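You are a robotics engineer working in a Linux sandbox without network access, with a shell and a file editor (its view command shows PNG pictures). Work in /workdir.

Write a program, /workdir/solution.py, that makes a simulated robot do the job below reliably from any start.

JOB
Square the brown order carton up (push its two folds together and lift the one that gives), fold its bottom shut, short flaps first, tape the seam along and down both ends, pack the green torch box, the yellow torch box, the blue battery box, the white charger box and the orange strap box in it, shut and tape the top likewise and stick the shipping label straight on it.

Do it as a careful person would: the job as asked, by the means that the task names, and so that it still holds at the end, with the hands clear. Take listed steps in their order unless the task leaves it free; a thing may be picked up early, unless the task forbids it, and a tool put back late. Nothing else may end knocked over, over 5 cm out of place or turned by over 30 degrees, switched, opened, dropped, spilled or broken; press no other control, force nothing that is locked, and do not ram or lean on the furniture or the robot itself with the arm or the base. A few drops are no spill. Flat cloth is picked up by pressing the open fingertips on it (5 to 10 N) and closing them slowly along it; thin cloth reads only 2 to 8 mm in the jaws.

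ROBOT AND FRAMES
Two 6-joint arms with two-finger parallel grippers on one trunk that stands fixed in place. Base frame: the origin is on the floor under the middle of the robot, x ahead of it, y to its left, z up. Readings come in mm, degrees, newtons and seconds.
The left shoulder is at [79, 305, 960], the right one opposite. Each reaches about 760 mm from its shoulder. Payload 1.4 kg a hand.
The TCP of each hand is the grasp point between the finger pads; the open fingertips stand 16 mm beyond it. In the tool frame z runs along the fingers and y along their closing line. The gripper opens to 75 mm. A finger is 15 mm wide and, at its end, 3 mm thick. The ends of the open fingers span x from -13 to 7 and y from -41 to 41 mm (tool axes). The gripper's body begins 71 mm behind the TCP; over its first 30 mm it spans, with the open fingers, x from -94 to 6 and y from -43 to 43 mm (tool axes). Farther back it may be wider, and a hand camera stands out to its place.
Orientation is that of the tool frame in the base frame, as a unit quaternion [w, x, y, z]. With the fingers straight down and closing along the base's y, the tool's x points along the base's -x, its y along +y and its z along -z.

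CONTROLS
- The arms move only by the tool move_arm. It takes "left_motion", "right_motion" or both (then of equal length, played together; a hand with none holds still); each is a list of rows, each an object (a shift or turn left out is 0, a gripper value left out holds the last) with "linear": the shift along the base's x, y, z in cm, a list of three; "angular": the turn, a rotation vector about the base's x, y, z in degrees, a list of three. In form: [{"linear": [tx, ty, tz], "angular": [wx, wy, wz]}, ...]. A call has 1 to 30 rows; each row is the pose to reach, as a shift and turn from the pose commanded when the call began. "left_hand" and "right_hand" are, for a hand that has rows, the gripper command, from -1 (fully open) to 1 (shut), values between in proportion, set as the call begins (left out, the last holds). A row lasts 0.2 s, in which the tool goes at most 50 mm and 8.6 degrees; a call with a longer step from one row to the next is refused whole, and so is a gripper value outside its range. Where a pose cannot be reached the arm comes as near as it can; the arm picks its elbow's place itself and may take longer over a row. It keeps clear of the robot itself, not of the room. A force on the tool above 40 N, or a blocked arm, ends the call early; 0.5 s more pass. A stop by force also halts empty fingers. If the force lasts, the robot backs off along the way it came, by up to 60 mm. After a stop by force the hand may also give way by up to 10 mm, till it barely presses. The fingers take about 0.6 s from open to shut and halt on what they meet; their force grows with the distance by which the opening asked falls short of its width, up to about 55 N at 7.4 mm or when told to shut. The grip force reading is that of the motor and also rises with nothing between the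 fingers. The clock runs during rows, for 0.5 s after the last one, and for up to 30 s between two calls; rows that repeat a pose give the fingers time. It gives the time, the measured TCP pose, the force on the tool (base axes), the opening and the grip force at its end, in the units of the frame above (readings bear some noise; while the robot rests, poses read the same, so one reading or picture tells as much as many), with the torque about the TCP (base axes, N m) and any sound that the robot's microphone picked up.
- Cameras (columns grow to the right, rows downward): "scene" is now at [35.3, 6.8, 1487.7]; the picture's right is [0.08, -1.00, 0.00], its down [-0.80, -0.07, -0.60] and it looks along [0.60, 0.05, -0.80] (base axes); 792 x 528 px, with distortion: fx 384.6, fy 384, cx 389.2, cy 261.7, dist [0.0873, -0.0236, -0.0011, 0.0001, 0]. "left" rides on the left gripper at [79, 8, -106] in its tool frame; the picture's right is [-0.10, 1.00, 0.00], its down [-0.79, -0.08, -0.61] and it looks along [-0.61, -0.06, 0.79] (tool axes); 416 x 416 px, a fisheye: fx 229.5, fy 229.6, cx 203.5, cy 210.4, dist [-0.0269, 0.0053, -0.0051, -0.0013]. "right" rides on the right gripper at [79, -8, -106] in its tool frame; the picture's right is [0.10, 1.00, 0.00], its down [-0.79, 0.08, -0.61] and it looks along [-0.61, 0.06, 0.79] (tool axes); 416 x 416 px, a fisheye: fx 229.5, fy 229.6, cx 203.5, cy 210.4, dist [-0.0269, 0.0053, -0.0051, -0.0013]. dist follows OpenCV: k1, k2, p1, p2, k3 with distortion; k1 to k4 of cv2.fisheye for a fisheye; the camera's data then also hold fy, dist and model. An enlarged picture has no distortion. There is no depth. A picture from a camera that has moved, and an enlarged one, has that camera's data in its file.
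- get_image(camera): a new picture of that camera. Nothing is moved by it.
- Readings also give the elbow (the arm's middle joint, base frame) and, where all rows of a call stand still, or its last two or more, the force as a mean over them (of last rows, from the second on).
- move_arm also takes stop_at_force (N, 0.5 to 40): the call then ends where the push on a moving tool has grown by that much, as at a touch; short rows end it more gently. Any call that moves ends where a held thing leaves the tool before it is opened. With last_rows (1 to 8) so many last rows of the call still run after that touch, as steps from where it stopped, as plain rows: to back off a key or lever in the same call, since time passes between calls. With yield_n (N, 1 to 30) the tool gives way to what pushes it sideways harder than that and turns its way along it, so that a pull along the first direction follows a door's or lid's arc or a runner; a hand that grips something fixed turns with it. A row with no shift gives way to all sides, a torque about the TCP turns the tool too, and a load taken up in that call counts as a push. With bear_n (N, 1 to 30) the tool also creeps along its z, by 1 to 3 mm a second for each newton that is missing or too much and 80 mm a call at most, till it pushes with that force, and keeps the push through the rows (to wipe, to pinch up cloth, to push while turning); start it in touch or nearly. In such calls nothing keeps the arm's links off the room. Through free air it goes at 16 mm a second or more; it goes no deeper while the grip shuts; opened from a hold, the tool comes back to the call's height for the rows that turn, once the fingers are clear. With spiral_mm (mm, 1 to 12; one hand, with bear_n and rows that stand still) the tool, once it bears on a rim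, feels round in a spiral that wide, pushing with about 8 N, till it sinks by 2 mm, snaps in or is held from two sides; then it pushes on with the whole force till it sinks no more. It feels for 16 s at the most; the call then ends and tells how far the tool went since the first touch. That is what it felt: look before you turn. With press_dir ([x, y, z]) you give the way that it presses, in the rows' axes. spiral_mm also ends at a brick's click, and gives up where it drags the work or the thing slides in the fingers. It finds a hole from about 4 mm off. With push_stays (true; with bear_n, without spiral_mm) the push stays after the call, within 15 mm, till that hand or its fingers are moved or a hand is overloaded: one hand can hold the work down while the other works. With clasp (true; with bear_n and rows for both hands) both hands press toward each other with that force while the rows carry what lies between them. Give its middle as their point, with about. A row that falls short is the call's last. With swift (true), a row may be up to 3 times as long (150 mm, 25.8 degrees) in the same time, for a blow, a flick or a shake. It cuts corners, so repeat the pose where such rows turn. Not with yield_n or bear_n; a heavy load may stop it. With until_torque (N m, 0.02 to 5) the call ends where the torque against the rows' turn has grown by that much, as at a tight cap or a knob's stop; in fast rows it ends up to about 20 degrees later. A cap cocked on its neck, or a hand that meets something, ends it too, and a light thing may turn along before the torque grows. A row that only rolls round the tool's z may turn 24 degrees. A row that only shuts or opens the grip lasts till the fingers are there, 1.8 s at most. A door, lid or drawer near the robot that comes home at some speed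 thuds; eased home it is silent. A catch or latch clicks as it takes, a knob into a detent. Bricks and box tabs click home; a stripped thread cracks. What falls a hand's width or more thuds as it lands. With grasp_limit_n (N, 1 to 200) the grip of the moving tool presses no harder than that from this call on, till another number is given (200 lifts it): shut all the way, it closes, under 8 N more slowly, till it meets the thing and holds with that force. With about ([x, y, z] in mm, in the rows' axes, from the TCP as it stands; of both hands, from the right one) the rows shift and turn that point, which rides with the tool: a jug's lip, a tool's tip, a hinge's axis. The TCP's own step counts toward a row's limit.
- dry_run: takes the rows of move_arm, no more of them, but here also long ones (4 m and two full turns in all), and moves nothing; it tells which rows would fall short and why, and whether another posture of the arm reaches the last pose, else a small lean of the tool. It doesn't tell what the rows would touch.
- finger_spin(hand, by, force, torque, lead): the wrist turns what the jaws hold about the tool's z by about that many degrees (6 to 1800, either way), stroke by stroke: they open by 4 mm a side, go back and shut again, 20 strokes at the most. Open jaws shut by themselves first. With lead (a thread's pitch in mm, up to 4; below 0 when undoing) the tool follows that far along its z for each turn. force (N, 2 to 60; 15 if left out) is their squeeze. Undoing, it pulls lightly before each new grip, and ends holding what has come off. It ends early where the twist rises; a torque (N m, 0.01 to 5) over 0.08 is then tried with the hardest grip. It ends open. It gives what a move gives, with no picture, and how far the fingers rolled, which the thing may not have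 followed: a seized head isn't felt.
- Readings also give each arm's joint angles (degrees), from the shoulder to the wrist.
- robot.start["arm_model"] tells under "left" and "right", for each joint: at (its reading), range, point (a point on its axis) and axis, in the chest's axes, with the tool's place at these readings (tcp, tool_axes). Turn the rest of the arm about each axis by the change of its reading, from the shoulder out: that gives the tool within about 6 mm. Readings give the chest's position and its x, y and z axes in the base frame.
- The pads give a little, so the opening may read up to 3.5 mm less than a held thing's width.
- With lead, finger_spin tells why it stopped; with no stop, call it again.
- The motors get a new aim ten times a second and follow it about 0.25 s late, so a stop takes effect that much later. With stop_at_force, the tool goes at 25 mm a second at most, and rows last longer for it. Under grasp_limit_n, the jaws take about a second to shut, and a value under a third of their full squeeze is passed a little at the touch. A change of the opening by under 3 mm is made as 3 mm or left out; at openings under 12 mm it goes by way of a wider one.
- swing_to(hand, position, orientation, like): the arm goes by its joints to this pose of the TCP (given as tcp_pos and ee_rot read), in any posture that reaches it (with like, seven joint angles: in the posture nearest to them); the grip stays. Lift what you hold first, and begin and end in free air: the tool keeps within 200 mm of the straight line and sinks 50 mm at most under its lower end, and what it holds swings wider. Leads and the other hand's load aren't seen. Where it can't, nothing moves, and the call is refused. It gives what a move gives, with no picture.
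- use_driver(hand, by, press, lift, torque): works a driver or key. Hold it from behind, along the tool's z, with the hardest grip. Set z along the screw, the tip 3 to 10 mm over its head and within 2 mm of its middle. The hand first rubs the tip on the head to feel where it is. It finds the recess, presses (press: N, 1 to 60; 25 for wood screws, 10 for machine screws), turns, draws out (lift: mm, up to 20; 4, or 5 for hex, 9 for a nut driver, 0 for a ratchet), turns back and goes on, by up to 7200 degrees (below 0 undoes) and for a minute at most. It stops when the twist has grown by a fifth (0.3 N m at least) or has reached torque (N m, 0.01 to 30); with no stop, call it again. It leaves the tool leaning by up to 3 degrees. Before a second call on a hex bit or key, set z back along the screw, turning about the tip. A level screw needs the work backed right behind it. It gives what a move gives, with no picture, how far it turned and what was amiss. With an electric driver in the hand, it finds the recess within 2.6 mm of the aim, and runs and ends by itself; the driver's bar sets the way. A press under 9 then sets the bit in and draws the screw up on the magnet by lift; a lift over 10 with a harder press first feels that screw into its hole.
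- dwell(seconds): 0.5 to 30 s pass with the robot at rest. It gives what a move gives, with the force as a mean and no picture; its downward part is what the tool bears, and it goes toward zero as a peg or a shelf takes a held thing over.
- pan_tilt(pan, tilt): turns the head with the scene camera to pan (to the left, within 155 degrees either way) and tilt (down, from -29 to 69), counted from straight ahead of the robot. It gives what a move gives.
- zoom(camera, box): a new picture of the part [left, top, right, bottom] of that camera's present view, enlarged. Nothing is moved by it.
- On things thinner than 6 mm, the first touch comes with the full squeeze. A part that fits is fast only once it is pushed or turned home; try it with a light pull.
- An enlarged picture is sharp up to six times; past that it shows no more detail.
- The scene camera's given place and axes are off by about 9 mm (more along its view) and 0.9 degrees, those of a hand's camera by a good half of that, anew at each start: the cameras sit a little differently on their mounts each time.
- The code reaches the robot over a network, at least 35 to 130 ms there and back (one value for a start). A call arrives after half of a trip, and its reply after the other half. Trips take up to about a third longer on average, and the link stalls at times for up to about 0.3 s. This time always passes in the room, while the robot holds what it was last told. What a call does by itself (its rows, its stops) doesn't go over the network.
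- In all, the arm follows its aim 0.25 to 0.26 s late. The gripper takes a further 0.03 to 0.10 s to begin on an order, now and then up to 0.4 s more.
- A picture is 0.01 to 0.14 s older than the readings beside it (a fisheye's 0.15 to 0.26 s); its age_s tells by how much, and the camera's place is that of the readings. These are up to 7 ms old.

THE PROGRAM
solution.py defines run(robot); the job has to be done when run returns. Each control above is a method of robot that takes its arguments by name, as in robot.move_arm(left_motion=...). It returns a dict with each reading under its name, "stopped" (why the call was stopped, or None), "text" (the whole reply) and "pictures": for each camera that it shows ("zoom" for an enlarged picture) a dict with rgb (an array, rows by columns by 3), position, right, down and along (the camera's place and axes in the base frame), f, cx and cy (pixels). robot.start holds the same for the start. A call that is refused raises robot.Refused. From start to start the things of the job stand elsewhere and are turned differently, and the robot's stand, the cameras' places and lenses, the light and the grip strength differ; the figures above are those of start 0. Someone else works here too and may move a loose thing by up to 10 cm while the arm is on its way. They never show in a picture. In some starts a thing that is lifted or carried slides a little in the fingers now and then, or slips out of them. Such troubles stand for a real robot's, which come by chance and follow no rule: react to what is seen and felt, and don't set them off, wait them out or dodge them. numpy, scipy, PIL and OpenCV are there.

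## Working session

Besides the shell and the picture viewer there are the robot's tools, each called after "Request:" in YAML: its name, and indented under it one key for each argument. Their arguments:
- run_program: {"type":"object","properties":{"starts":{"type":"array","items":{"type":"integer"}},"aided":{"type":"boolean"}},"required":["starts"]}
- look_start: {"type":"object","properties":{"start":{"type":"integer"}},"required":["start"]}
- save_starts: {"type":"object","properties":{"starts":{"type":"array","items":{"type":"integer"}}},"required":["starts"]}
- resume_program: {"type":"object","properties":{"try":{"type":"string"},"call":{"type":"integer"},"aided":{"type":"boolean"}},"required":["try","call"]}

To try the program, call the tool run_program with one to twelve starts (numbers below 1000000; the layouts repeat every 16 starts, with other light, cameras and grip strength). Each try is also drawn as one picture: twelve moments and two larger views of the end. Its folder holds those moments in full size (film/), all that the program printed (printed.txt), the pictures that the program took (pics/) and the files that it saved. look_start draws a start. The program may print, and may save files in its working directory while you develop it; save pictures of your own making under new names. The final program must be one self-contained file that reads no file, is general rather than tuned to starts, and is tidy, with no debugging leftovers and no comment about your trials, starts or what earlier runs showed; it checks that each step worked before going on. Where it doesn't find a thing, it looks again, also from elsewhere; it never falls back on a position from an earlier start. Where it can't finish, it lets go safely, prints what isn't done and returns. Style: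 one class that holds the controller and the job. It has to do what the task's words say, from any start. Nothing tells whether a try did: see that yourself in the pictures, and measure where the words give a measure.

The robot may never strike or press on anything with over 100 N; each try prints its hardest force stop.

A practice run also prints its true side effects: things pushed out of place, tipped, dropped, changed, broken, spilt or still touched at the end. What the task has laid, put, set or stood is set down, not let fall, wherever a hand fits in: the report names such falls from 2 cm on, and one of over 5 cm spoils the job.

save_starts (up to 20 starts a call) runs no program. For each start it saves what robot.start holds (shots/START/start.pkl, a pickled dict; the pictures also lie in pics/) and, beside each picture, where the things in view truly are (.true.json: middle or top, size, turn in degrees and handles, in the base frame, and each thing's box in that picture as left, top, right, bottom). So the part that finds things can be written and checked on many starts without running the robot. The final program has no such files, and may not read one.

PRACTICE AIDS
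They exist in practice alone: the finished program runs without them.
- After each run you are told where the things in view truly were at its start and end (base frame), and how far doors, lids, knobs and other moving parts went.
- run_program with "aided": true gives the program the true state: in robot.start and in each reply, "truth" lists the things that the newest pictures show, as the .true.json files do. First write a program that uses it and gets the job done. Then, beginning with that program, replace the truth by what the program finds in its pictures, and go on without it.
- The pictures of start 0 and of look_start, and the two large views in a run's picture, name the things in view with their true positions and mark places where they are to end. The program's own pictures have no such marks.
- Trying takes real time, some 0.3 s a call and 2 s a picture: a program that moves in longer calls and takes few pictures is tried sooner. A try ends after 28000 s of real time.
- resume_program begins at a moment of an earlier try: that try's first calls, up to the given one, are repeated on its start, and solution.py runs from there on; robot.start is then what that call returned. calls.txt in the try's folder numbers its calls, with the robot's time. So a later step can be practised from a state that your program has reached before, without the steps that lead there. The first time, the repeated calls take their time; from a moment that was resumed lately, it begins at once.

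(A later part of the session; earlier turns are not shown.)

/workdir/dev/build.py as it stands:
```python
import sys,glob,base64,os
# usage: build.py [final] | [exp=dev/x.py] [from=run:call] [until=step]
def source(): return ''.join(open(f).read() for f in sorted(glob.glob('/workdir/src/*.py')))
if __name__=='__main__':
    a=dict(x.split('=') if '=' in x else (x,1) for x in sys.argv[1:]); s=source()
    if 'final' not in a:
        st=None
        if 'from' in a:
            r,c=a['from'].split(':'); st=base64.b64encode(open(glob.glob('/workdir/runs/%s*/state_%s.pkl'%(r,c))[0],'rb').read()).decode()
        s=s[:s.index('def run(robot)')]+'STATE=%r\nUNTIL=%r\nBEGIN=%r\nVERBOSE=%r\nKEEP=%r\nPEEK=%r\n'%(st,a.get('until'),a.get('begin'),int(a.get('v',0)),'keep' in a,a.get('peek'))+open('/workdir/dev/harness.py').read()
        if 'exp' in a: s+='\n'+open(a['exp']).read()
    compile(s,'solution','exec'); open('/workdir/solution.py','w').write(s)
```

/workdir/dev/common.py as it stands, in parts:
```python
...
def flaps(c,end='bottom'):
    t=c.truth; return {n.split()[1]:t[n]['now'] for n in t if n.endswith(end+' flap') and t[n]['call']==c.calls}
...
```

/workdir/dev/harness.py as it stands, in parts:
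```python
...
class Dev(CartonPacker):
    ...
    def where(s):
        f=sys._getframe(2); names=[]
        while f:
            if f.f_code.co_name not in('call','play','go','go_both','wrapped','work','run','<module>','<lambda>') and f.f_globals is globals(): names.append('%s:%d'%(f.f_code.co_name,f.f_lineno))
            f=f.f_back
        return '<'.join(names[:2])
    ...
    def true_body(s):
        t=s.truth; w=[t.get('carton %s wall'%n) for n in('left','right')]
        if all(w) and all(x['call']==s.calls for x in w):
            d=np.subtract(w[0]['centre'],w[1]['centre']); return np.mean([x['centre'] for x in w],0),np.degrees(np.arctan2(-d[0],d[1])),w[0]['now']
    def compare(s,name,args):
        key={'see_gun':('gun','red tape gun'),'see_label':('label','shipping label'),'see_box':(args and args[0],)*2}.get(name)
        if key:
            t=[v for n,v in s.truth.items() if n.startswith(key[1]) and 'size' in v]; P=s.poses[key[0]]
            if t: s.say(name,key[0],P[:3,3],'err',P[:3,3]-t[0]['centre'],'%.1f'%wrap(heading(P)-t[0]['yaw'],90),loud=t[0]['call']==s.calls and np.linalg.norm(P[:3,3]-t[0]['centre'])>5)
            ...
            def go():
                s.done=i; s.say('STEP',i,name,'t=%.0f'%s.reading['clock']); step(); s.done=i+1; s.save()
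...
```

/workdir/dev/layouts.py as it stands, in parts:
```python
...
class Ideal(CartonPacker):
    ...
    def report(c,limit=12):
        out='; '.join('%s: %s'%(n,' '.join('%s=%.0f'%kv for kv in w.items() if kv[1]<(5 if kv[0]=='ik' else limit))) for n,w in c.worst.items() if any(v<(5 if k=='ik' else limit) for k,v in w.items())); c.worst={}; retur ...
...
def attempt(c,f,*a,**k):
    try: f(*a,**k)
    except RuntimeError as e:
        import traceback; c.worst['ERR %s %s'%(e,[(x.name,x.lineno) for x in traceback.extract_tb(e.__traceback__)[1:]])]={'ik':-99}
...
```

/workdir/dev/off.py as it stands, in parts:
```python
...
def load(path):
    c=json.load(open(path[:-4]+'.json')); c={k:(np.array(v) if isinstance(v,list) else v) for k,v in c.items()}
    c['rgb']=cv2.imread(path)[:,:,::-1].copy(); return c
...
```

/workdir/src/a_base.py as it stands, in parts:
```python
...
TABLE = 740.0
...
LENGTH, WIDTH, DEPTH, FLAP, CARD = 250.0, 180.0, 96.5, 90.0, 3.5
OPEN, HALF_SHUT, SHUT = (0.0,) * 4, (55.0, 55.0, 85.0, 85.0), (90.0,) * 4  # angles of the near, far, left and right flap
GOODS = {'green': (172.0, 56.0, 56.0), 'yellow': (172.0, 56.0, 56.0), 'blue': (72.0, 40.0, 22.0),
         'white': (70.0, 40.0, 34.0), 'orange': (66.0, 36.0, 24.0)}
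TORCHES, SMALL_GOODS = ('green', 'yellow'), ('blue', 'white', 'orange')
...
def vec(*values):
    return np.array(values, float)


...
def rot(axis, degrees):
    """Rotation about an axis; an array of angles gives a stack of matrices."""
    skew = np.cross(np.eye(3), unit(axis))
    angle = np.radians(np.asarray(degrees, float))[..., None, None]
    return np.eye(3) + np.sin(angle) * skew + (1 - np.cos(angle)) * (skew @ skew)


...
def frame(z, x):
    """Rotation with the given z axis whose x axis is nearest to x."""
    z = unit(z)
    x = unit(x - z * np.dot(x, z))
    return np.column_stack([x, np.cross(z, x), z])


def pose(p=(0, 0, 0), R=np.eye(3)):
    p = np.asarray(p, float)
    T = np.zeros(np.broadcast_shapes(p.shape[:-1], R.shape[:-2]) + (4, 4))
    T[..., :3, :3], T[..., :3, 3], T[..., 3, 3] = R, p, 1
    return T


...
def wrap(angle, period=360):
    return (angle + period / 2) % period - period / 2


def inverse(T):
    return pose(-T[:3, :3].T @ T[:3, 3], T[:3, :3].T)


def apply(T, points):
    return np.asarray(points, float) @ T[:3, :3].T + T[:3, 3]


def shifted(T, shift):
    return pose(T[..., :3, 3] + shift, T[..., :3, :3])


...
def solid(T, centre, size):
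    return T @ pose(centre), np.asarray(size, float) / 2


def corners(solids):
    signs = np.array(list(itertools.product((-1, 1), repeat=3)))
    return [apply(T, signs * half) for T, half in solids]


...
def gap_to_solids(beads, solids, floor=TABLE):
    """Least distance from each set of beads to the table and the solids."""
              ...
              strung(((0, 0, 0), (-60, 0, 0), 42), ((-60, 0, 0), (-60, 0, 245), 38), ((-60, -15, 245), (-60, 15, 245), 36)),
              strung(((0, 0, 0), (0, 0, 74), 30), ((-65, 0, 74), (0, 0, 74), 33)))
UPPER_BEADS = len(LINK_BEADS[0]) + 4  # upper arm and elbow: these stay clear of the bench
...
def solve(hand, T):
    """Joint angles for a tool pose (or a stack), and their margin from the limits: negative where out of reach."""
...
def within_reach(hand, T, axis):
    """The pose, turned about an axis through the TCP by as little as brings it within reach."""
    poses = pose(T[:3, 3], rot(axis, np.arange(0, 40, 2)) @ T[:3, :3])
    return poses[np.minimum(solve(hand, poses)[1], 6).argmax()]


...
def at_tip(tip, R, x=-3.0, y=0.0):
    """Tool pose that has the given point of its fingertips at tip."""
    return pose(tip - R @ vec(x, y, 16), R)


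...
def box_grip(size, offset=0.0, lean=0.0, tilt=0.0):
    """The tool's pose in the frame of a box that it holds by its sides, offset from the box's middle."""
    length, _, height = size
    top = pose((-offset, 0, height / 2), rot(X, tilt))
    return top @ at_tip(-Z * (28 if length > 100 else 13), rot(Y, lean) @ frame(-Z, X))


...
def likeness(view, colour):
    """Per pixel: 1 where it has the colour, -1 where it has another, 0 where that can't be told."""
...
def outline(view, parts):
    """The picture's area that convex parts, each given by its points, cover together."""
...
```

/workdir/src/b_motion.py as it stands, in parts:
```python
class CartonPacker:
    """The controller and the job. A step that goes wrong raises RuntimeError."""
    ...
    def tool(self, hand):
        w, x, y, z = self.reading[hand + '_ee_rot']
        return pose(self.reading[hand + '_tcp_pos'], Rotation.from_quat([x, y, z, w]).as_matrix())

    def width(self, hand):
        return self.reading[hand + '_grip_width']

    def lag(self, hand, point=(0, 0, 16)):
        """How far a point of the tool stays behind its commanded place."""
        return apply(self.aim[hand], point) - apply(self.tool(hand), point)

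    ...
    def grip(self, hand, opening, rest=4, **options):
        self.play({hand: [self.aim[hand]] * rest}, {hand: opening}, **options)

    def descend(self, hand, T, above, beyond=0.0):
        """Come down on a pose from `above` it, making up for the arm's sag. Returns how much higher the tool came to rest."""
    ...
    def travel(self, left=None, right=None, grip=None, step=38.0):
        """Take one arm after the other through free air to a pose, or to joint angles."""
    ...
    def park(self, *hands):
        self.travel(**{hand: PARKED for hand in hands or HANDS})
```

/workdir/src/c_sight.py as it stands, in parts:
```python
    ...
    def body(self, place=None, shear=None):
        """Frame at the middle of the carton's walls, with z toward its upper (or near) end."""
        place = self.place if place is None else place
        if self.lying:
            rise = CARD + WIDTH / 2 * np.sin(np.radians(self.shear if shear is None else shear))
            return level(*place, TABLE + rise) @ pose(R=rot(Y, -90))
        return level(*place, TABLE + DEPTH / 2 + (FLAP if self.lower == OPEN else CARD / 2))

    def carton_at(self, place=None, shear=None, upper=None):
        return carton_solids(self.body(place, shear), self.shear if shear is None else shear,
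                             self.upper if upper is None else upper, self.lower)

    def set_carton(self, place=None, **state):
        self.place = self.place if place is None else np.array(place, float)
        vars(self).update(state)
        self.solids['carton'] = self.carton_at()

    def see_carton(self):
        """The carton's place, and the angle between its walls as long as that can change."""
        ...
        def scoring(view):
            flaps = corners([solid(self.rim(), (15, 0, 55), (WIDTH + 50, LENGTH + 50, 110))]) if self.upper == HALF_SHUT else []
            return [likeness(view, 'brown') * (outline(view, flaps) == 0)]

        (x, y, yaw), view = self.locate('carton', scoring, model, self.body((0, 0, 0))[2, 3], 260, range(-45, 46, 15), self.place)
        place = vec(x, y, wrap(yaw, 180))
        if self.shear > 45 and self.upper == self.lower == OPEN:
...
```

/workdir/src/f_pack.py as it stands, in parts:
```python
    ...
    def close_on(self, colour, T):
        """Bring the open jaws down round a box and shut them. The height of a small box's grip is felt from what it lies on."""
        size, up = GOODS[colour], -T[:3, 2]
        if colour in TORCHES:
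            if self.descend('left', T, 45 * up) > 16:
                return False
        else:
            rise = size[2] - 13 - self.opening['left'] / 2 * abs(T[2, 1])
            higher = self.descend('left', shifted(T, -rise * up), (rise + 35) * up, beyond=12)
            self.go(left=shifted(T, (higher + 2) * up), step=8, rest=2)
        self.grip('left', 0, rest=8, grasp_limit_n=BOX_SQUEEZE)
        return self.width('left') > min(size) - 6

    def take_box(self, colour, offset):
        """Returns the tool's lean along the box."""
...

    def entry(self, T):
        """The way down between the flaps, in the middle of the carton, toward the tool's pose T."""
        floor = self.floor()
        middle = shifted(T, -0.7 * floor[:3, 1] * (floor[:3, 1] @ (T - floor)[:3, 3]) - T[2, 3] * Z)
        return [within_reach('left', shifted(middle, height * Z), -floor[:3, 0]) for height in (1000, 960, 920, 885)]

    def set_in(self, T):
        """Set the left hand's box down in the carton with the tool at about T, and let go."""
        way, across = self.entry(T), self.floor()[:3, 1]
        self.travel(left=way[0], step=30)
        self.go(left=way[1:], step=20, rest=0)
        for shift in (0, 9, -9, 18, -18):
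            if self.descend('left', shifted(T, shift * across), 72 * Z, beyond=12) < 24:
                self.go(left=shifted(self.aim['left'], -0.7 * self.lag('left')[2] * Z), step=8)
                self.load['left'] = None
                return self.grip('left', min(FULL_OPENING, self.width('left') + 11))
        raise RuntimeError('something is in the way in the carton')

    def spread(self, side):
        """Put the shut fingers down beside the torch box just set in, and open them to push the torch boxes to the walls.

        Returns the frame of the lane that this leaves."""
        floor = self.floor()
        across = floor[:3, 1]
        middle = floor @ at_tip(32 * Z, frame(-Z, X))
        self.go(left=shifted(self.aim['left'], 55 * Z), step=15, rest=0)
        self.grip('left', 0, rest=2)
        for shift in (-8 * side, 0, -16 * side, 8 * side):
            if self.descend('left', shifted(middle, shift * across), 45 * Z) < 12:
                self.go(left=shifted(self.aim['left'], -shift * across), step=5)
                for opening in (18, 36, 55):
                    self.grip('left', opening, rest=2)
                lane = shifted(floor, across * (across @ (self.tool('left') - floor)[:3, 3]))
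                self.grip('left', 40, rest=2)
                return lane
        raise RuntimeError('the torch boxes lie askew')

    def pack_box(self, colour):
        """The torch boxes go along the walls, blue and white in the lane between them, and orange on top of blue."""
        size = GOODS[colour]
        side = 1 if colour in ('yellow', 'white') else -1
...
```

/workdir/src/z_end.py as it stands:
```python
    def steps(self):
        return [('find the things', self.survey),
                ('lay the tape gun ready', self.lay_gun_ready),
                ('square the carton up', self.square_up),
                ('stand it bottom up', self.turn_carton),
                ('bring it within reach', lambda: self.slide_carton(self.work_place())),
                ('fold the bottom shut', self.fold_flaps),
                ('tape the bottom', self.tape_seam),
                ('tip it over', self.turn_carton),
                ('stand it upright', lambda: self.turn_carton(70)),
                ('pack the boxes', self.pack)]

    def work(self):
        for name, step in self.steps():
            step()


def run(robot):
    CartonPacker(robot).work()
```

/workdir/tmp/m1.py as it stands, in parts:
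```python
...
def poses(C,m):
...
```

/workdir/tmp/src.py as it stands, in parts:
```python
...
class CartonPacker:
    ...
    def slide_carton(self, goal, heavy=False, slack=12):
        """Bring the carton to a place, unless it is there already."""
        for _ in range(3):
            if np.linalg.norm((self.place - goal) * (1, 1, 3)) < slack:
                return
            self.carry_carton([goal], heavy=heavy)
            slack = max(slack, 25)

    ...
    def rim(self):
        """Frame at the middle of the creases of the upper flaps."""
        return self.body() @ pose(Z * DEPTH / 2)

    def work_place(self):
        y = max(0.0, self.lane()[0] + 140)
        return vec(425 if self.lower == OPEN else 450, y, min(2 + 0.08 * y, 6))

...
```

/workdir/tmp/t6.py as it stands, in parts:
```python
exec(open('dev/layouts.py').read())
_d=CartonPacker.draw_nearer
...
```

```bash
cd /workdir; grep -vE "zoom|get_image" runs/082_start9/log.txt | sed -E "s/\(\(\[[^]]*\], [-0-9.]+, [0-9]+\), '[^']*'\)//" | awk -F'[# ]' '$2<275' | grep -vE "close_on|take_box" | cut -c1-175
```

```text
#179 STEP 9 pack the boxes t=357
#180 see_box green [551.5 374.7 776. ] err [ 0.5 -0.3  0. ] -0.4
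#182 moved? green False
#188 see_carton [381.5  33.6   2.2] 90.0 ('err', array([ 3. , -0.9,  0. ]), 0.2, 89.6)
#189 travel:729<set_in:1464 l p [391.4  30.  997.8] lag [ 0.9 -0.2  2.2] F [-0.4  0.8 -1.5] w 55.9 q [ 44  35  55  81  91 -44]
#190 set_in:1465<pack_box:1503 l p [391.4  30.  884.2] lag [ 0.8 -0.2  0.8] F [-0.3 -0.7  0.6] w 55.9 q [ 41  40  72  64  85 -46]
#191 peek set_in:1465<pack_box:1503  12 g HELD [-7.5 -2.7 12.2] g [ 10.5 -13.5 873. ] y0 t3
#192 descend:639<set_in:1467 l p [414.   32.8 860.2] lag [ 2.8 -2.1  2.8] F [-0.6  0.6 -1. ] w 55.9 q [ 39  45  69  62  85 -48]
#193 descend:642<set_in:1467 l p [418.   29.3 829.3] lag [ 1.5 -0.6  0.6] F [-0.6 -0.5 -1.1] w 55.9 q [ 39  48  71  57  85 -48]
#194 descend:642<set_in:1467 l p [418.9  29.2 786.6] lag [ 0.6 -0.5 -4.8] F [ 1.3 -0.4  1.7] w 55.2 q [ 39  51  75  50  85 -48]
#195 set_in:1468<pack_box:1503 l p [418.9  29.3 786.8] lag [ 0.6 -0.6 -1.6] F [-0.1 -0.6  0.2] w 55.2 q [ 39  51  75  50  85 -48]
#196 peek set_in:1468<pack_box:1503  12 g HELD [-6.9 -2.2 11.7] g [ 38. -13. 776.] y1 t2
#197 grip:635<set_in:1470 l p [418.4  29.5 786.6] lag [ 1.1 -0.8 -1.4] F [-0.3 -0.5 -0.3] w 66.0 q [ 39  51  75  50  85 -48]
#198 spread:1480<pack_box:1505 l p [418.9  29.2 836. ] lag [ 0.7 -0.6  4.2] F [-0.9  1.3 -1.3] w 66.2 q [ 39  48  69  59  85 -48]
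#199 peek spread:1480<pack_box:1505  12 
#200 grip:635<spread:1481 l p [420.2  28.3 839.7] lag [-0.7  0.5  0.5] F [-0.2  1.1 -0.8] w 0.5 q [ 39  47  69  59  85 -48]
#201 descend:639<spread:1483 l p [375.   36.  838.1] lag [-1.5  0.3  2.4] F [ 1.4 -2.   0.1] w 0.5 q [ 44  43  77  60  90 -44]
#202 descend:642<spread:1483 l p [374.   36.  822.6] lag [-2.   0.8 -2.2] F [-0.1  0.5  1.2] w 0.5 q [ 44  44  80  56  90 -44]
#203 descend:642<spread:1483 l p [373.6  36.3 799.5] lag [-1.6  0.5 -1.6] F [ 0.8 -0.4  0.7] w 0.5 q [ 44  46  82  52  90 -44]
#204 spread:1484<pack_box:1505 l p [379.9  35.3 798.9] lag [ 0.1  1.7 -1. ] F [-0.8  0.9  0.6] w 0.5 q [ 44  47  80  53  90 -44]
#205 peek spread:1484<pack_box:1505  12 g [ 38.  -12.5 775. ] y1 t0
#206 grip:635<spread:1486 l p [379.4  36.2 798.2] lag [ 0.6  0.8 -0.3] F [1.2 0.4 0.8] w 17.5 q [ 44  47  80  53  90 -44]
#207 grip:635<spread:1486 l p [378.6  37.  798.3] lag [ 1.5 -0.  -0.4] F [ 0.2 -0.1 -0.7] w 35.5 q [ 44  47  80  53  90 -44]
#208 grip:635<spread:1486 l p [378.9  36.6 798.4] lag [ 1.1  0.4 -0.5] F [-0.1 -0.9  0.4] w 54.7 q [ 44  47  80  53  90 -44]
#209 grip:635<spread:1488 l p [380.5  36.6 798.4] lag [-0.6  0.4 -0.5] F [ 0.2  1.2 -0.2] w 39.6 q [ 44  47  80  52  90 -44]
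#210 pack_box:1506<pack:1515 l p [381.4  37.3 996.7] lag [-0.3 -0.3  3.3] F [ 0.3  0.9 -0.5] w 39.6 q [ 47  34  57  81  99 -42]
#211 travel:729<park:732 l p [ 116.3  567.5 1047.8] lag [-0.3 -0.7  1.1] F [-0.1  0.7  0.6] w 39.6 q [-75   0  88  80  90 -20]
#212 see_carton [385.7  31.4   3.7] 90.0 None
#213 see_box yellow [480.6 430.7 776. ] err [ 0.6 -0.3  0. ] -0.4
#215 moved? yellow False
#221 see_carton [385.7  31.6   3.7] 90.0 None
#222 travel:729<set_in:1464 l p [374.8  33.8 997.4] lag [0.3 0.1 2.6] F [ 0.5  0.9 -2.3] w 55.7 q [ 48  34  58  81  99 -39]
#223 set_in:1465<pack_box:1503 l p [373.8  33.3 883.3] lag [1.2 0.7 1.7] F [ 0.7 -0.3 -1.2] w 55.7 q [ 44  41  71  68  90 -42]
#224 peek set_in:1465<pack_box:1503  12 y HELD [-6.  -3.2 13.3]
#225 descend:639<set_in:1467 l p [352.3  33.6 858. ] lag [-1.6 -1.3  5.5] F [ 1.8 -1.6 -1.9] w 55.7 q [ 46  39  80  61  90 -40]
#226 descend:642<set_in:1467 l p [351.5  31.2 832.8] lag [-2.6 -0.   0.2] F [ 0.7 -0.1  0.1] w 55.7 q [ 47  40  84  56  90 -40]
#227 descend:642<set_in:1467 l p [350.7  30.7 789.4] lag [-1.7  0.4 -4.4] F [ 0.3 -0.7  2.1] w 55.7 q [ 47  45  87  48  90 -40]
#228 set_in:1468<pack_box:1503 l p [350.8  30.8 789.5] lag [-1.8  0.3 -1.4] F [-0.2 -0.1  0.7] w 55.7 q [ 47  45  87  48  90 -40]
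#229 peek set_in:1468<pack_box:1503  12 g [ 56.  -10.5 775. ] y0 t0 y HELD [-3.7 -1.  12.5] y [-32.   -5.5 777. ] y1 t3
#230 grip:635<set_in:1470 l p [352.5  29.8 789.3] lag [-3.7  1.4 -1.2] F [ 0.6 -0.8  0. ] w 66.5 q [ 47  44  87  47  90 -40]
#231 spread:1480<pack_box:1505 l p [352.3  31.9 838.9] lag [-3.5 -0.8  4.2] F [-1.4  1.8 -1.8] w 66.5 q [ 47  40  83  57  90 -40]
#232 peek spread:1480<pack_box:1505  12 
#233 grip:635<spread:1481 l p [349.9  30.7 843. ] lag [-0.9  0.4  0.1] F [1.4 0.3 0.1] w 0.0 q [ 47  40  82  58  90 -39]
#234 descend:639<spread:1483 l p [392.9  33.9 840.8] lag [ 0.6  1.2 -0.3] F [-0.9  1.1  0.7] w 0.0 q [ 43  46  71  62  90 -44]
#235 descend:642<spread:1483 l p [393.8  34.1 820.4] lag [ 0.2  2.3 -2.7] F [-0.8 -0.4  0.7] w 0.0 q [ 43  48  74  58  90 -44]
#236 descend:642<spread:1483 l p [393.9  35.3 797.5] lag [ 0.1  1.1 -2.3] F [-0.4 -0.1  0.5] w 0.0 q [ 42  50  76  54  90 -44]
#237 spread:1484<pack_box:1505 l p [387.   37.8 791.6] lag [-0.8 -2.1  3.6] F [ 1.3 -1.2 -0.9] w 0.0 q [ 43  49  78  53  90 -43]
#238 peek spread:1484<pack_box:1505  12 g [ 56.5  -9.5 775. ] y0 t0 y [-30.5  -5.5 775. ] y0 t0
#239 grip:635<spread:1486 l p [388.2  37.2 792.7] lag [-2.2 -1.4  2.5] F [ 0.7 -0.8 -0.2] w 18.0 q [ 43  49  78  53  90 -43]
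#240 grip:635<spread:1486 l p [386.7  37.1 793.2] lag [-0.6 -1.4  2. ] F [ 0.6 -1.   0.7] w 36.0 q [ 43  49  78  53  90 -43]
#241 grip:635<spread:1486 l p [384.7  37.2 793.1] lag [ 1.5 -1.4  2.1] F [0.4 0.3 0.9] w 53.5 q [ 43  49  78  54  90 -43]
#242 grip:635<spread:1488 l p [386.1  36.3 792.9] lag [-0.  -0.5  2.3] F [0.2 0.1 0.9] w 41.5 q [ 43  49  78  53  90 -43]
#243 pack_box:1506<pack:1515 l p [386.5  35.9 996.9] lag [-0.8 -0.1  3.1] F [ 1.2 -0.9  0.5] w 41.5 q [ 47  34  58  79 100 -40]
#244 travel:729<park:732 l p [ 116.4  567.1 1047.6] lag [-0.4 -0.2  1.3] F [ 1.4  0.  -0.6] w 41.5 q [-75   0  88  80  90 -20]
#245 see_carton [385.7  31.3   6.3] 90.0 None
#246 see_box blue [451.2 521.4 759. ] err [1.2 0.4 0. ] -0.4
#248 moved? blue False
#255 see_carton [385.8  31.3   6.1] 90.0 None
#256 travel:729<set_in:1464 l p [386.3  13.  996.7] lag [1.2 0.6 3.4] F [-2.7  3.7 -3.2] w 40.1 q [ 50  37  54  80 104 -37]
#257 set_in:1465<pack_box:1503 l p [387.1  12.4 884.8] lag [0.1 1.2 0.2] F [ 1.8 -2.8  0.3] w 40.1 q [ 45  48  59  73  90 -41]
#258 peek set_in:1465<pack_box:1503  12 b HELD [-22.2  -3.6  14.8]
#259 descend:639<set_in:1467 l p [386.2  12.6 843.8] lag [0.1 0.9 0.7] F [-0.5  0.4 -1.1] w 40.1 q [ 45  49  66  65  90 -41]
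#260 descend:642<set_in:1467 l p [386.3  14.1 808.9] lag [-0.   0.3  0.3] F [-0.8  0.3 -0.5] w 40.1 q [ 45  51  70  58  90 -41]
#261 ! descend:642<set_in:1467 ['the left forearm leant on something, up to 6 N']
#261 descend:642<set_in:1467 l p [392.3   6.4 779.8] lag [ -6.5   8.4 -18.6] F [-1.8  0.1  3.3] w 40.1 q [ 45  53  73  51  90 -41]
#262 ! set_in:1468<pack_box:1503 ['the left forearm leant on something, up to 6 N']
#262 set_in:1468<pack_box:1503 l p [391.7   7.  780.6] lag [-5.8  7.8 -6.4] F [-1.1  0.7 -0.4] w 40.1 q [ 45  53  73  52  90 -41]
#263 peek set_in:1468<pack_box:1503  12 g HELD [14.5 54.3  6.6] b HELD [-21.5  -2.6  14.2]
#264 grip:635<set_in:1470 l p [391.    6.5 781. ] lag [-5.1  8.3 -6.8] F [-1.9  0.9  1.6] w 45.8 q [ 45  53  72  52  90 -41]
#265 pack_box:1506<pack:1515 l p [384.5  10.9 981. ] lag [ 3.5  3.6 19.2] F [ 1.1 -1.  -4.4] w 48.2 q [ 50  38  55  79 103 -37]
#266 travel:729<park:732 l p [ 118.   567.1 1040.1] lag [-2.   0.1  8.8] F [ 0.7  2.6 -3.5] w 48.2 q [-75   1  89  79  90 -20]
```

```bash
cd /workdir; python3 - <<'E'
import sys; sys.path.insert(0,'dev'); from ed import *
sub('a_base.py',"(28 if length > 100 else 13)","(28 if length > 100 else 11)")
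sub('a_base.py',"((-65, 0, 74), (0, 0, 74), 33)","((-65, 0, 74), (0, 0, 74), 30)")
sub('f_pack.py',"rise = size[2] - 13 -","rise = size[2] - 11 -")
s=open('src/f_pack.py').read()
s=s[:s.index("    def entry(")]+'''    def entry(self, T):
        """The way down between the flaps, in the middle of the carton, toward the tool's pose T."""
        floor = self.floor()
        middle = shifted(T, -0.7 * floor[:3, 1] * (floor[:3, 1] @ (T - floor)[:3, 3]) - T[2, 3] * Z)
        return [within_reach('left', shifted(middle, height * Z), -floor[:3, 0]) for height in (1000, 960, 920, 885)]

    def roomiest(self, poses):
        """Of the left tool's poses in the carton, the one that keeps the hand and wrist farthest from the flaps."""
        beads = self.beads('left', solve('left', np.array(poses))[0], 45)[:, UPPER_BEADS:]
        high = np.flatnonzero(beads[0, :, 2] > TABLE + DEPTH)
        return poses[gap_to_solids(beads[:, high], self.carton_at()[6:]).argmax()]

    def set_in(self, T, beyond, gap):
        """Set the left hand's box down in the carton with the tool at about T, and open the jaws by gap."""
        way, across = self.entry(T), self.floor()[:3, 1]
        self.travel(left=way[0], step=30)
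        self.go(left=way[1:], step=20, rest=0)
        for shift in (0, 8, -8, 16, -16):
            if self.descend('left', shifted(T, shift * across), 72 * Z, beyond) < 12 + beyond:
                self.go(left=shifted(self.aim['left'], -0.6 * min(self.lag('left')[2] + 3, 0) * Z), step=8)
                self.load['left'] = None
                self.grip('left', self.width('left') + gap)
                if self.width('left') < self.opening['left'] - 1.2:
                    self.grip('left', self.width('left') - 2)
                return
        raise RuntimeError('something is in the way in the carton')

    def push_to_wall(self, side):
        """Feel the top of the torch box just set in, and push it to its wall. Returns the frame of the lane beside it."""
        def fingers(y, z):
            return floor @ at_tip(vec(5, side * y, z), rot(X, -7 * (side < 0)) @ frame(-Z, X))

        floor, (_, width, height) = self.floor(), GOODS['green']
        outward = side * floor[:3, 1]
        self.go(left=shifted(self.aim['left'], 55 * Z), step=15, rest=0)
        self.grip('left', 0, rest=2)
        higher = self.descend('left', fingers(35, height), 28 * Z, beyond=12)
        if abs(higher) > 18:
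            raise RuntimeError('the torch box does not lie flat in the carton')
        floor = shifted(floor, higher * Z)
        self.go(left=fingers(35, height + 20), step=15, rest=0)
        for y in (-8, 0, -16, 8):
            if self.descend('left', fingers(y, height - 22), 42 * Z) < 13:
                self.go(left=shifted(self.aim['left'], (40 - y) * outward), step=6, rest=2)
                face = outward @ (apply(self.tool('left'), (0, 0, 12)) - floor[:3, 3]) + 4
                self.go(left=shifted(self.aim['left'], -20 * outward), step=10, rest=0)
                return shifted(floor, outward * (face - (WIDTH - CARD) / 2 + width))
        raise RuntimeError('the torch boxes lie askew')

    def pack_box(self, colour):
        """The torch boxes go along the walls, blue and white in the lane between them, and orange on top of blue."""
        size, lane = GOODS[colour], None
        side = 1 if colour in ('yellow', 'white') else -1
        lean = self.take_box(colour, 0 if colour in TORCHES else 18 * side)
        self.see_carton()
        if colour in TORCHES:
            hold = box_grip(size, 0, lean, -7 * (side < 0))
            self.set_in(self.roomiest([self.floor() @ pose((x, 35 * side, size[2] / 2)) @ hold for x in range(-25, 26, 5)]), 12, 12)
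            self.packed.append(colour)
            lane = self.push_to_wall(side)
        else:
            # The fingers thicken upward, so they stop short of the floor in order not to wedge in the lane.
            height = {'blue': 36, 'white': 41, 'orange': 53}[colour]
            tcp = self.floor() @ self.middle_lane @ pose((23 * side, 0, height))
            self.set_in(self.roomiest([tcp @ pose(R=rot(Y, lean) @ frame(-Z, X)) for lean in range(-12, 13, 2)]), 0, 5)
            self.packed.append(colour)
        self.go(left=shifted(self.aim['left'], 55 * Z), step=15, rest=2)
        if self.lag('left')[2] > 14:
            self.grip('left', max(0, self.width('left') - 6))
        self.go(left=self.entry(self.aim['left'])[::-1], step=25)
        self.park('left')
        self.see_carton()
        if lane is not None:
            self.middle_lane = inverse(self.floor()) @ lane

    def pack(self):
        for colour in GOODS:
            if colour not in self.packed:
                self.pack_box(colour)
        self.grip('left', 40, rest=1, grasp_limit_n=200)

'''
s=s.replace("self.carton_at()[6:]","self.carton_at()")
open('src/f_pack.py','w').write(s)
sub('c_sight.py',"""            flaps = corners([solid(self.rim(), (15, 0, 55), (WIDTH + 50, LENGTH + 50, 110))]) if self.upper == HALF_SHUT else []
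            return [likeness(view, 'brown') * (outline(view, flaps) == 0)]
""","""            flaps = corners([solid(self.rim(), (15, 0, 55), (WIDTH + 50, LENGTH + 50, 110))]) if self.upper == HALF_SHUT else []
            goods = corners([solid(self.rim(), (0, 0, -35), (WIDTH, LENGTH - 40, 0))]) if self.packed and self.upper != SHUT else []
            score = likeness(view, 'brown') * (outline(view, flaps) == 0)
            return [np.where(outline(view, goods) > 0, score.clip(0), score)]
""")
s=open('dev/harness.py').read()
s=s.replace("""            d=np.subtract(w[0]['centre'],w[1]['centre']); return np.mean([x['centre'] for x in w],0),np.degrees(np.arctan2(-d[0],d[1])),w[0]['now']
""","""            d=np.subtract(w[0]['centre'],w[1]['centre']); return np.mean([x['centre'] for x in w],0),np.degrees(np.arctan2(-d[0],d[1])),w[0]['now']
        c=t.get('carton')
        if c and c['call']==s.calls and not s.lying and s.shear>88:
            yaw=wrap(c['yaw']+90,180); u=rot(Z,yaw)@X; p=np.array(c['centre']); return p-u*91.5*np.sign(u@(p-s.body()[:3,3])),yaw,0
""")
open('dev/harness.py','w').write(s)
E
cat > tmp/v1.py <<'E'
exec(open('dev/layouts.py').read())
_r=CartonPacker.roomiest
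def ro(c,P):
    T=_r(c,P); b=c.beads('left',solve('left',T)[0],45)[UPPER_BEADS:]; b=b[b[:,2]>836]
    L=inverse(c.floor())@T; print(L[:3,3],'z',L[:3,2]*57,'room %.0f'%gap_to_solids(b,c.carton_at())); return T
CartonPacker.roomiest=ro
c=Ideal(9); c.lying=False; c.shear=90.; c.lower=SHUT; c.set_carton((385,35,0)); c.fakew={'left':40}; attempt(c,c.pack); print(c.report(0))
E
python3 tmp/v1.py | cut -c1-300
```

```text
descend:642: green=-5; close_on:1423: green=-28; take_box:1448: green=-5; take_box:1449: green=-0; ERR the green box could not be taken [('pack', 1535), ('pack_box', 1510), ('take_box', 1451)]: ik=-99
```

```bash
cd /workdir; sed -i "s/c.fakew={'left':40}; attempt/c.close_on=lambda *a:True; attempt/" tmp/v1.py; python3 tmp/v1.py | cut -c1-300
```

```text
[-10.1 -36.5  43.6] z [ -6.9  -6.9 -56.2] room 12
[-2. 35. 44.] z [  0.   0. -57.] room 8
[-23.   11.8  24. ] z [-11.9   0.  -55.8] room 15
[23.  11.8 29. ] z [  7.9   0.  -56.4] room 6
[-23.   11.8  41. ] z [-11.9   0.  -55.8] room 15
```

```bash
cd /workdir; python3 dev/build.py from=080_start9:178 peek=set_in,push_to_wall keep
```

```text
(no output)
```

Request:
resume_program:
  try: "080_start9"
  call: 178
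  aided: true

```text
start 9: the program ran to its end; ended at 595 s after 145 calls; force stops 0; side effects: none; picture: runs/083_start9/film.png
truly, at the start (base frame, mm): brown order carton middle [399.0, 126.0, 742.0], turned -87.0 degrees; green torch box middle [551.0, 375.0, 776.0], turned -128.0 degrees; brown order carton inside top [357.0, 124.0, 833.0], turned -87.0 degrees; yellow torch box middle [480.0, 431.0, 776.0], turned -128.0 degrees; blue battery box middle [450.0, 521.0, 759.0], turned -128.0 degrees; white charger box middle [385.0, 440.0, 765.0], turned -128.0 degrees; orange strap box middle [363.0, 524.0, 760.0], turned -128.0 degrees; shipping label middle [488.0, -412.0, 823.0], turned -83.0 degrees; brown order carton back bottom flap middle [314.0, -58.0, 752.0], turned to 0.0 degrees (shut 90.0, open 0.0); brown order carton front bottom flap middle [305.0, 122.0, 742.0], turned to 0.0 degrees (shut 90.0, open 0.0); brown order carton back wall middle [407.0, -54.0, 752.0], turned to 178.0 degrees (shut 90.0, open 0.0); brown order carton left bottom flap middle [308.0, 157.0, 749.0], turned to 0.0 degrees (shut 90.0, open 0.0); order board middle [457.0, 449.0, 744.0], turned -128.0 degrees; brown order carton left wall middle [397.0, 161.0, 749.0], turned to 2.0 degrees (shut 90.0, open 0.0); brown order carton back top flap middle [501.0, -49.0, 752.0], turned to 0.0 degrees (shut 90.0, open 0.0); brown order carton left top flap middle [487.0, 165.0, 749.0], turned to 0.0 degrees (shut 90.0, open 0.0)
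truly, at the end (base frame, mm): brown order carton middle [464.0, 41.0, 790.0], turned -87.0 degrees; green torch box middle [436.0, 18.0, 775.0], turned 93.0 degrees; brown order carton inside top [372.0, 36.0, 748.0], turned -87.0 degrees; yellow torch box middle [311.0, 23.0, 775.0], turned 93.0 degrees; blue battery box middle [376.0, -16.0, 758.0], turned 92.0 degrees; white charger box middle [372.0, 76.0, 764.0], turned 93.0 degrees; orange strap box middle [376.0, -18.0, 781.0], turned 94.0 degrees; shipping label middle [488.0, -412.0, 823.0], turned -83.0 degrees; brown order carton right wall middle [380.0, -92.0, 790.0], turned to 89.6 degrees (shut 90.0, open 0.0); brown order carton right top flap middle [380.0, -92.0, 880.0], turned to -0.0 degrees (shut 90.0, open 0.0); brown order carton right bottom flap middle [377.0, -46.0, 745.0], turned to 89.7 degrees (shut 90.0, open 0.0); packing tools board middle [416.0, -350.0, 744.0], turned -83.0 degrees; brown order carton front bottom flap middle [418.0, 38.0, 742.0], turned to 90.0 degrees (shut 90.0, open 0.0); brown order carton back bottom flap middle [326.0, 32.0, 742.0], turned to 90.0 degrees (shut 90.0, open 0.0); brown order carton back wall middle [281.0, 29.0, 790.0], turned to 90.4 degrees (shut 90.0, open 0.0); brown order carton front top flap middle [464.0, 41.0, 884.0], turned to -0.2 degrees (shut 90.0, open 0.0)
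truly, parts that move: brown order carton back bottom flap turns from 90 (shut) to 0 (open) degrees: 0 at the start, 0 to 90 on the way, 90 at the end; brown order carton front bottom flap turns from 90 (shut) to 0 (open) degrees: 0 at the start, 0 to 90.1 on the way, 90 at the end; brown order carton back wall turns from 90 (shut) to 0 (open) degrees: 178 at the start, 90.4 to 178 on the way, 90.4 at the end; brown order carton left bottom flap turns from 90 (shut) to 0 (open) degrees: 0 at the start, 0 to 89.8 on the way, 89.7 at the end; brown order carton left wall turns from 90 (shut) to 0 (open) degrees: 2 at the start, 2 to 89.6 on the way, 89.6 at the end; brown order carton back top flap turns from 90 (shut) to 0 (open) degrees: 0 at the start, 0 to 4.8 on the way, 2.2 at the end; brown order carton left top flap turns from 90 (shut) to 0 (open) degrees: 0 at the start, 0 to 0 on the way, 0 at the end; brown order carton right wall turns from 90 (shut) to 0 (open) degrees: 89.6 at the start, 89.6 to 89.6 on the way, 89.6 at the end
#323 END step 10 t=595 cpu=8
```

```bash
cd /workdir; grep -vE "zoom|get_image" runs/083_start9/log.txt | sed -E "s/\(\(\[[^]]*\], [-0-9.]+, [0-9]+\), '[^']*'\)//" | grep -E "see_carton|!|peek set_in:14(7[0-9]|8)|grip.*set_in" | cut -c1-200 | grep -v "set_in:1473"; python3 - <<'E'
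import sys; sys.path.insert(0,'/workdir/dev'); from ed import *
sub('z_end.py',"""self.pack)]""","""self.pack),
                ('bring it within reach', lambda: self.slide_carton(self.work_place(), heavy=True)),
                ('fold the top shut', self.fold_flaps),
                ('tape the top', self.tape_seam)]""")
E
python3 dev/build.py from=083_start9:323 peek=fold_flaps,roll keep
```

```text
#188 see_carton [381.5  33.6   2.2] 90.0 ('err', array([ 3. , -0.9,  0. ]), 0.2, 89.6)
#196 peek set_in:1476<pack_box:1514  12 g HELD [-7.8 -2.9 11.2] g [ 40.5 -19.5 779. ] y1 t8
#197 grip:635<set_in:1478 l p [421.   23.  789.3] lag [ 0.2  0.  -4.6] F [-0.3 -0.8  1.1] w 67.2 q [ 41  47  82  41  90 -47]
#216 see_carton [382.3  33.3   2.4] 90.0 ('err', array([ 2.7, -1.5,  0. ]), 0.4, 0)
#225 see_carton [382.   33.4   2.5] 90.0 ('err', array([ 2.5, -1.4,  0. ]), 0.5, 0)
#233 peek set_in:1476<pack_box:1514  12 g [ 63.  -18.5 775. ] y0 t0 y HELD [-2.8 -1.4 13.9] y [-33.   -8.5 776. ] y1 t2
#234 grip:635<set_in:1478 l p [348.5  28.4 788.6] lag [-3.4  0.6 -2.5] F [ 0.7 -0.4  1. ] w 67.7 q [ 47  44  88  47  90 -40]
#253 see_carton [375.6  34.1   3.8] 90.0 ('err', array([ 2.9, -2.1,  0. ]), 0.8, 0)
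#263 see_carton [375.6  34.2   3.8] 90.0 ('err', array([ 3., -2.,  0.]), 0.8, 0)
#271 peek set_in:1476<pack_box:1521  12 g HELD [ 6.7 58.8  8.7] g [ 62.4 -18.2 775. ] y1 t0 y HELD [ 17.1 -63.9   6.6] y [-60.6 -13.2 775. ] y1 t0 b HELD [-20.1  -2.6  18.3] b [  2.4 -49.2 771. ] y-1 
#272 grip:635<set_in:1478 l p [377.8   9.9 785. ] lag [-0.3 -0.7 -0.5] F [ 0.2 -0.2 -0.4] w 45.1 q [ 43  44  88  39  82 -44]
#276 see_carton [375.5  34.2   3.8] 90.0 ('err', array([ 2.9, -2. ,  0. ]), 0.8, 0)
#286 see_carton [375.5  34.2   3.8] 90.0 ('err', array([ 2.9, -2. ,  0. ]), 0.8, 0)
#294 peek set_in:1476<pack_box:1521  12 g [ 62.5 -17.  775. ] y0 t0 y [-61.5 -12.  775. ] y0 t0 w HELD [15.  -2.4 22.9] w [ -0.5  38.  766. ] y0 t8
#295 grip:635<set_in:1478 l p [374.7  56.3 787.4] lag [ 0.4  1.2 -0.2] F [-0.1  0.2  1.1] w 44.6 q [ 44  49  81  54  94 -43]
#299 see_carton [375.3  34.    3.8] 90.0 ('err', array([ 2.7, -2.2,  0. ]), 0.8, 0)
#309 see_carton [375.5  34.1   3.8] 90.0 ('err', array([ 2.8, -2.2,  0. ]), 0.8, 0)
#317 peek set_in:1476<pack_box:1521  12 g HELD [10.7 59.3 24.3] g [ 63.4 -18.2 775. ] y0 t0 y [-61.6 -13.2 775. ] y0 t0 b HELD [-16.1  -2.4  47.2] b [  3.4 -52.2 758. ] y-1 t0 w [ -0.6  39.8 764. ] y0
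#318 grip:635<set_in:1478 l p [376.4   9.5 798.9] lag [0.  0.2 0.2] F [ 0.6 -0.2 -0.6] w 40.3 q [ 43  42  88  41  82 -43]
#322 see_carton [375.5  34.    3.8] 90.0 ('err', array([ 2.9, -2.2,  0. ]), 0.8, 0)
```

Request:
resume_program:
  try: "083_start9"
  call: 323
  aided: true

```text
start 9: the program ran to its end; ended at 642 s after 33 calls; force stops 0; side effects: od carton right top is still touched; od carton left top is still touched; od carton back top is still touched; picture: runs/084_start9/film.png
truly, at the start (base frame, mm): brown order carton middle [399.0, 126.0, 742.0], turned -87.0 degrees; green torch box middle [551.0, 375.0, 776.0], turned -128.0 degrees; brown order carton inside top [357.0, 124.0, 833.0], turned -87.0 degrees; yellow torch box middle [480.0, 431.0, 776.0], turned -128.0 degrees; blue battery box middle [450.0, 521.0, 759.0], turned -128.0 degrees; white charger box middle [385.0, 440.0, 765.0], turned -128.0 degrees; orange strap box middle [363.0, 524.0, 760.0], turned -128.0 degrees; shipping label middle [488.0, -412.0, 823.0], turned -83.0 degrees; brown order carton back bottom flap middle [314.0, -58.0, 752.0], turned to 0.0 degrees (shut 90.0, open 0.0); brown order carton front bottom flap middle [305.0, 122.0, 742.0], turned to 0.0 degrees (shut 90.0, open 0.0); brown order carton back wall middle [407.0, -54.0, 752.0], turned to 178.0 degrees (shut 90.0, open 0.0); brown order carton left bottom flap middle [308.0, 157.0, 749.0], turned to 0.0 degrees (shut 90.0, open 0.0); order board middle [457.0, 449.0, 744.0], turned -128.0 degrees; brown order carton left wall middle [397.0, 161.0, 749.0], turned to 2.0 degrees (shut 90.0, open 0.0); brown order carton back top flap middle [501.0, -49.0, 752.0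], turned to 0.0 degrees (shut 90.0, open 0.0); brown order carton left top flap middle [487.0, 165.0, 749.0], turned to 0.0 degrees (shut 90.0, open 0.0)
truly, at the end (base frame, mm): brown order carton middle [579.0, -66.0, 790.0], turned -101.0 degrees; green torch box middle [545.0, -81.0, 775.0], turned 79.0 degrees; yellow torch box middle [426.0, -44.0, 775.0], turned 79.0 degrees; white charger box middle [499.0, -9.0, 764.0], turned 78.0 degrees; orange strap box middle [479.0, -102.0, 781.0], turned 80.0 degrees; shipping label middle [488.0, -412.0, 823.0], turned -83.0 degrees; brown order carton right top flap middle [472.0, -128.0, 831.0], turned to 93.7 degrees (shut 90.0, open 0.0); brown order carton right wall middle [464.0, -173.0, 790.0], turned to 89.6 degrees (shut 90.0, open 0.0); brown order carton back top flap middle [404.0, -32.0, 883.0], turned to 7.0 degrees (shut 90.0, open 0.0); brown order carton front top flap middle [579.0, -66.0, 884.0], turned to -0.1 degrees (shut 90.0, open 0.0); brown order carton back wall middle [398.0, -31.0, 790.0], turned to 90.4 degrees (shut 90.0, open 0.0); brown order carton left top flap middle [513.0, 75.0, 880.0], turned to 1.4 degrees (shut 90.0, open 0.0); brown order carton left wall middle [513.0, 76.0, 790.0], turned to 89.6 degrees (shut 90.0, open 0.0); brown order carton left bottom flap middle [505.0, 31.0, 745.0], turned to 89.7 degrees (shut 90.0, open 0.0); carton leaflet middle [736.0, 21.0, 873.0], turned -89.0 degrees; packing tools board middle [416.0, -350.0, 744.0], turned -83.0 degrees
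truly, parts that move: brown order carton back bottom flap turns from 90 (shut) to 0 (open) degrees: 0 at the start, 0 to 90 on the way, 90 at the end; brown order carton front bottom flap turns from 90 (shut) to 0 (open) degrees: 0 at the start, 0 to 90.1 on the way, 90 at the end; brown order carton back wall turns from 90 (shut) to 0 (open) degrees: 178 at the start, 90.4 to 178 on the way, 90.4 at the end; brown order carton left bottom flap turns from 90 (shut) to 0 (open) degrees: 0 at the start, 0 to 89.8 on the way, 89.7 at the end; brown order carton left wall turns from 90 (shut) to 0 (open) degrees: 2 at the start, 2 to 89.6 on the way, 89.6 at the end; brown order carton back top flap turns from 90 (shut) to 0 (open) degrees: 0 at the start, 0 to 7 on the way, 7 at the end; brown order carton left top flap turns from 90 (shut) to 0 (open) degrees: 0 at the start, 0 to 2 on the way, 1.4 at the end; brown order carton right wall turns from 90 (shut) to 0 (open) degrees: 89.6 at the start, 89.6 to 89.6 on the way, 89.6 at the end
#356 FAILED RuntimeError('the carton is not to be seen') locate:827<see_carton:860<wrapped:1645<fold_flaps:1198<go:1636<work:1555
#356 END step 11 t=640 cpu=8
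```

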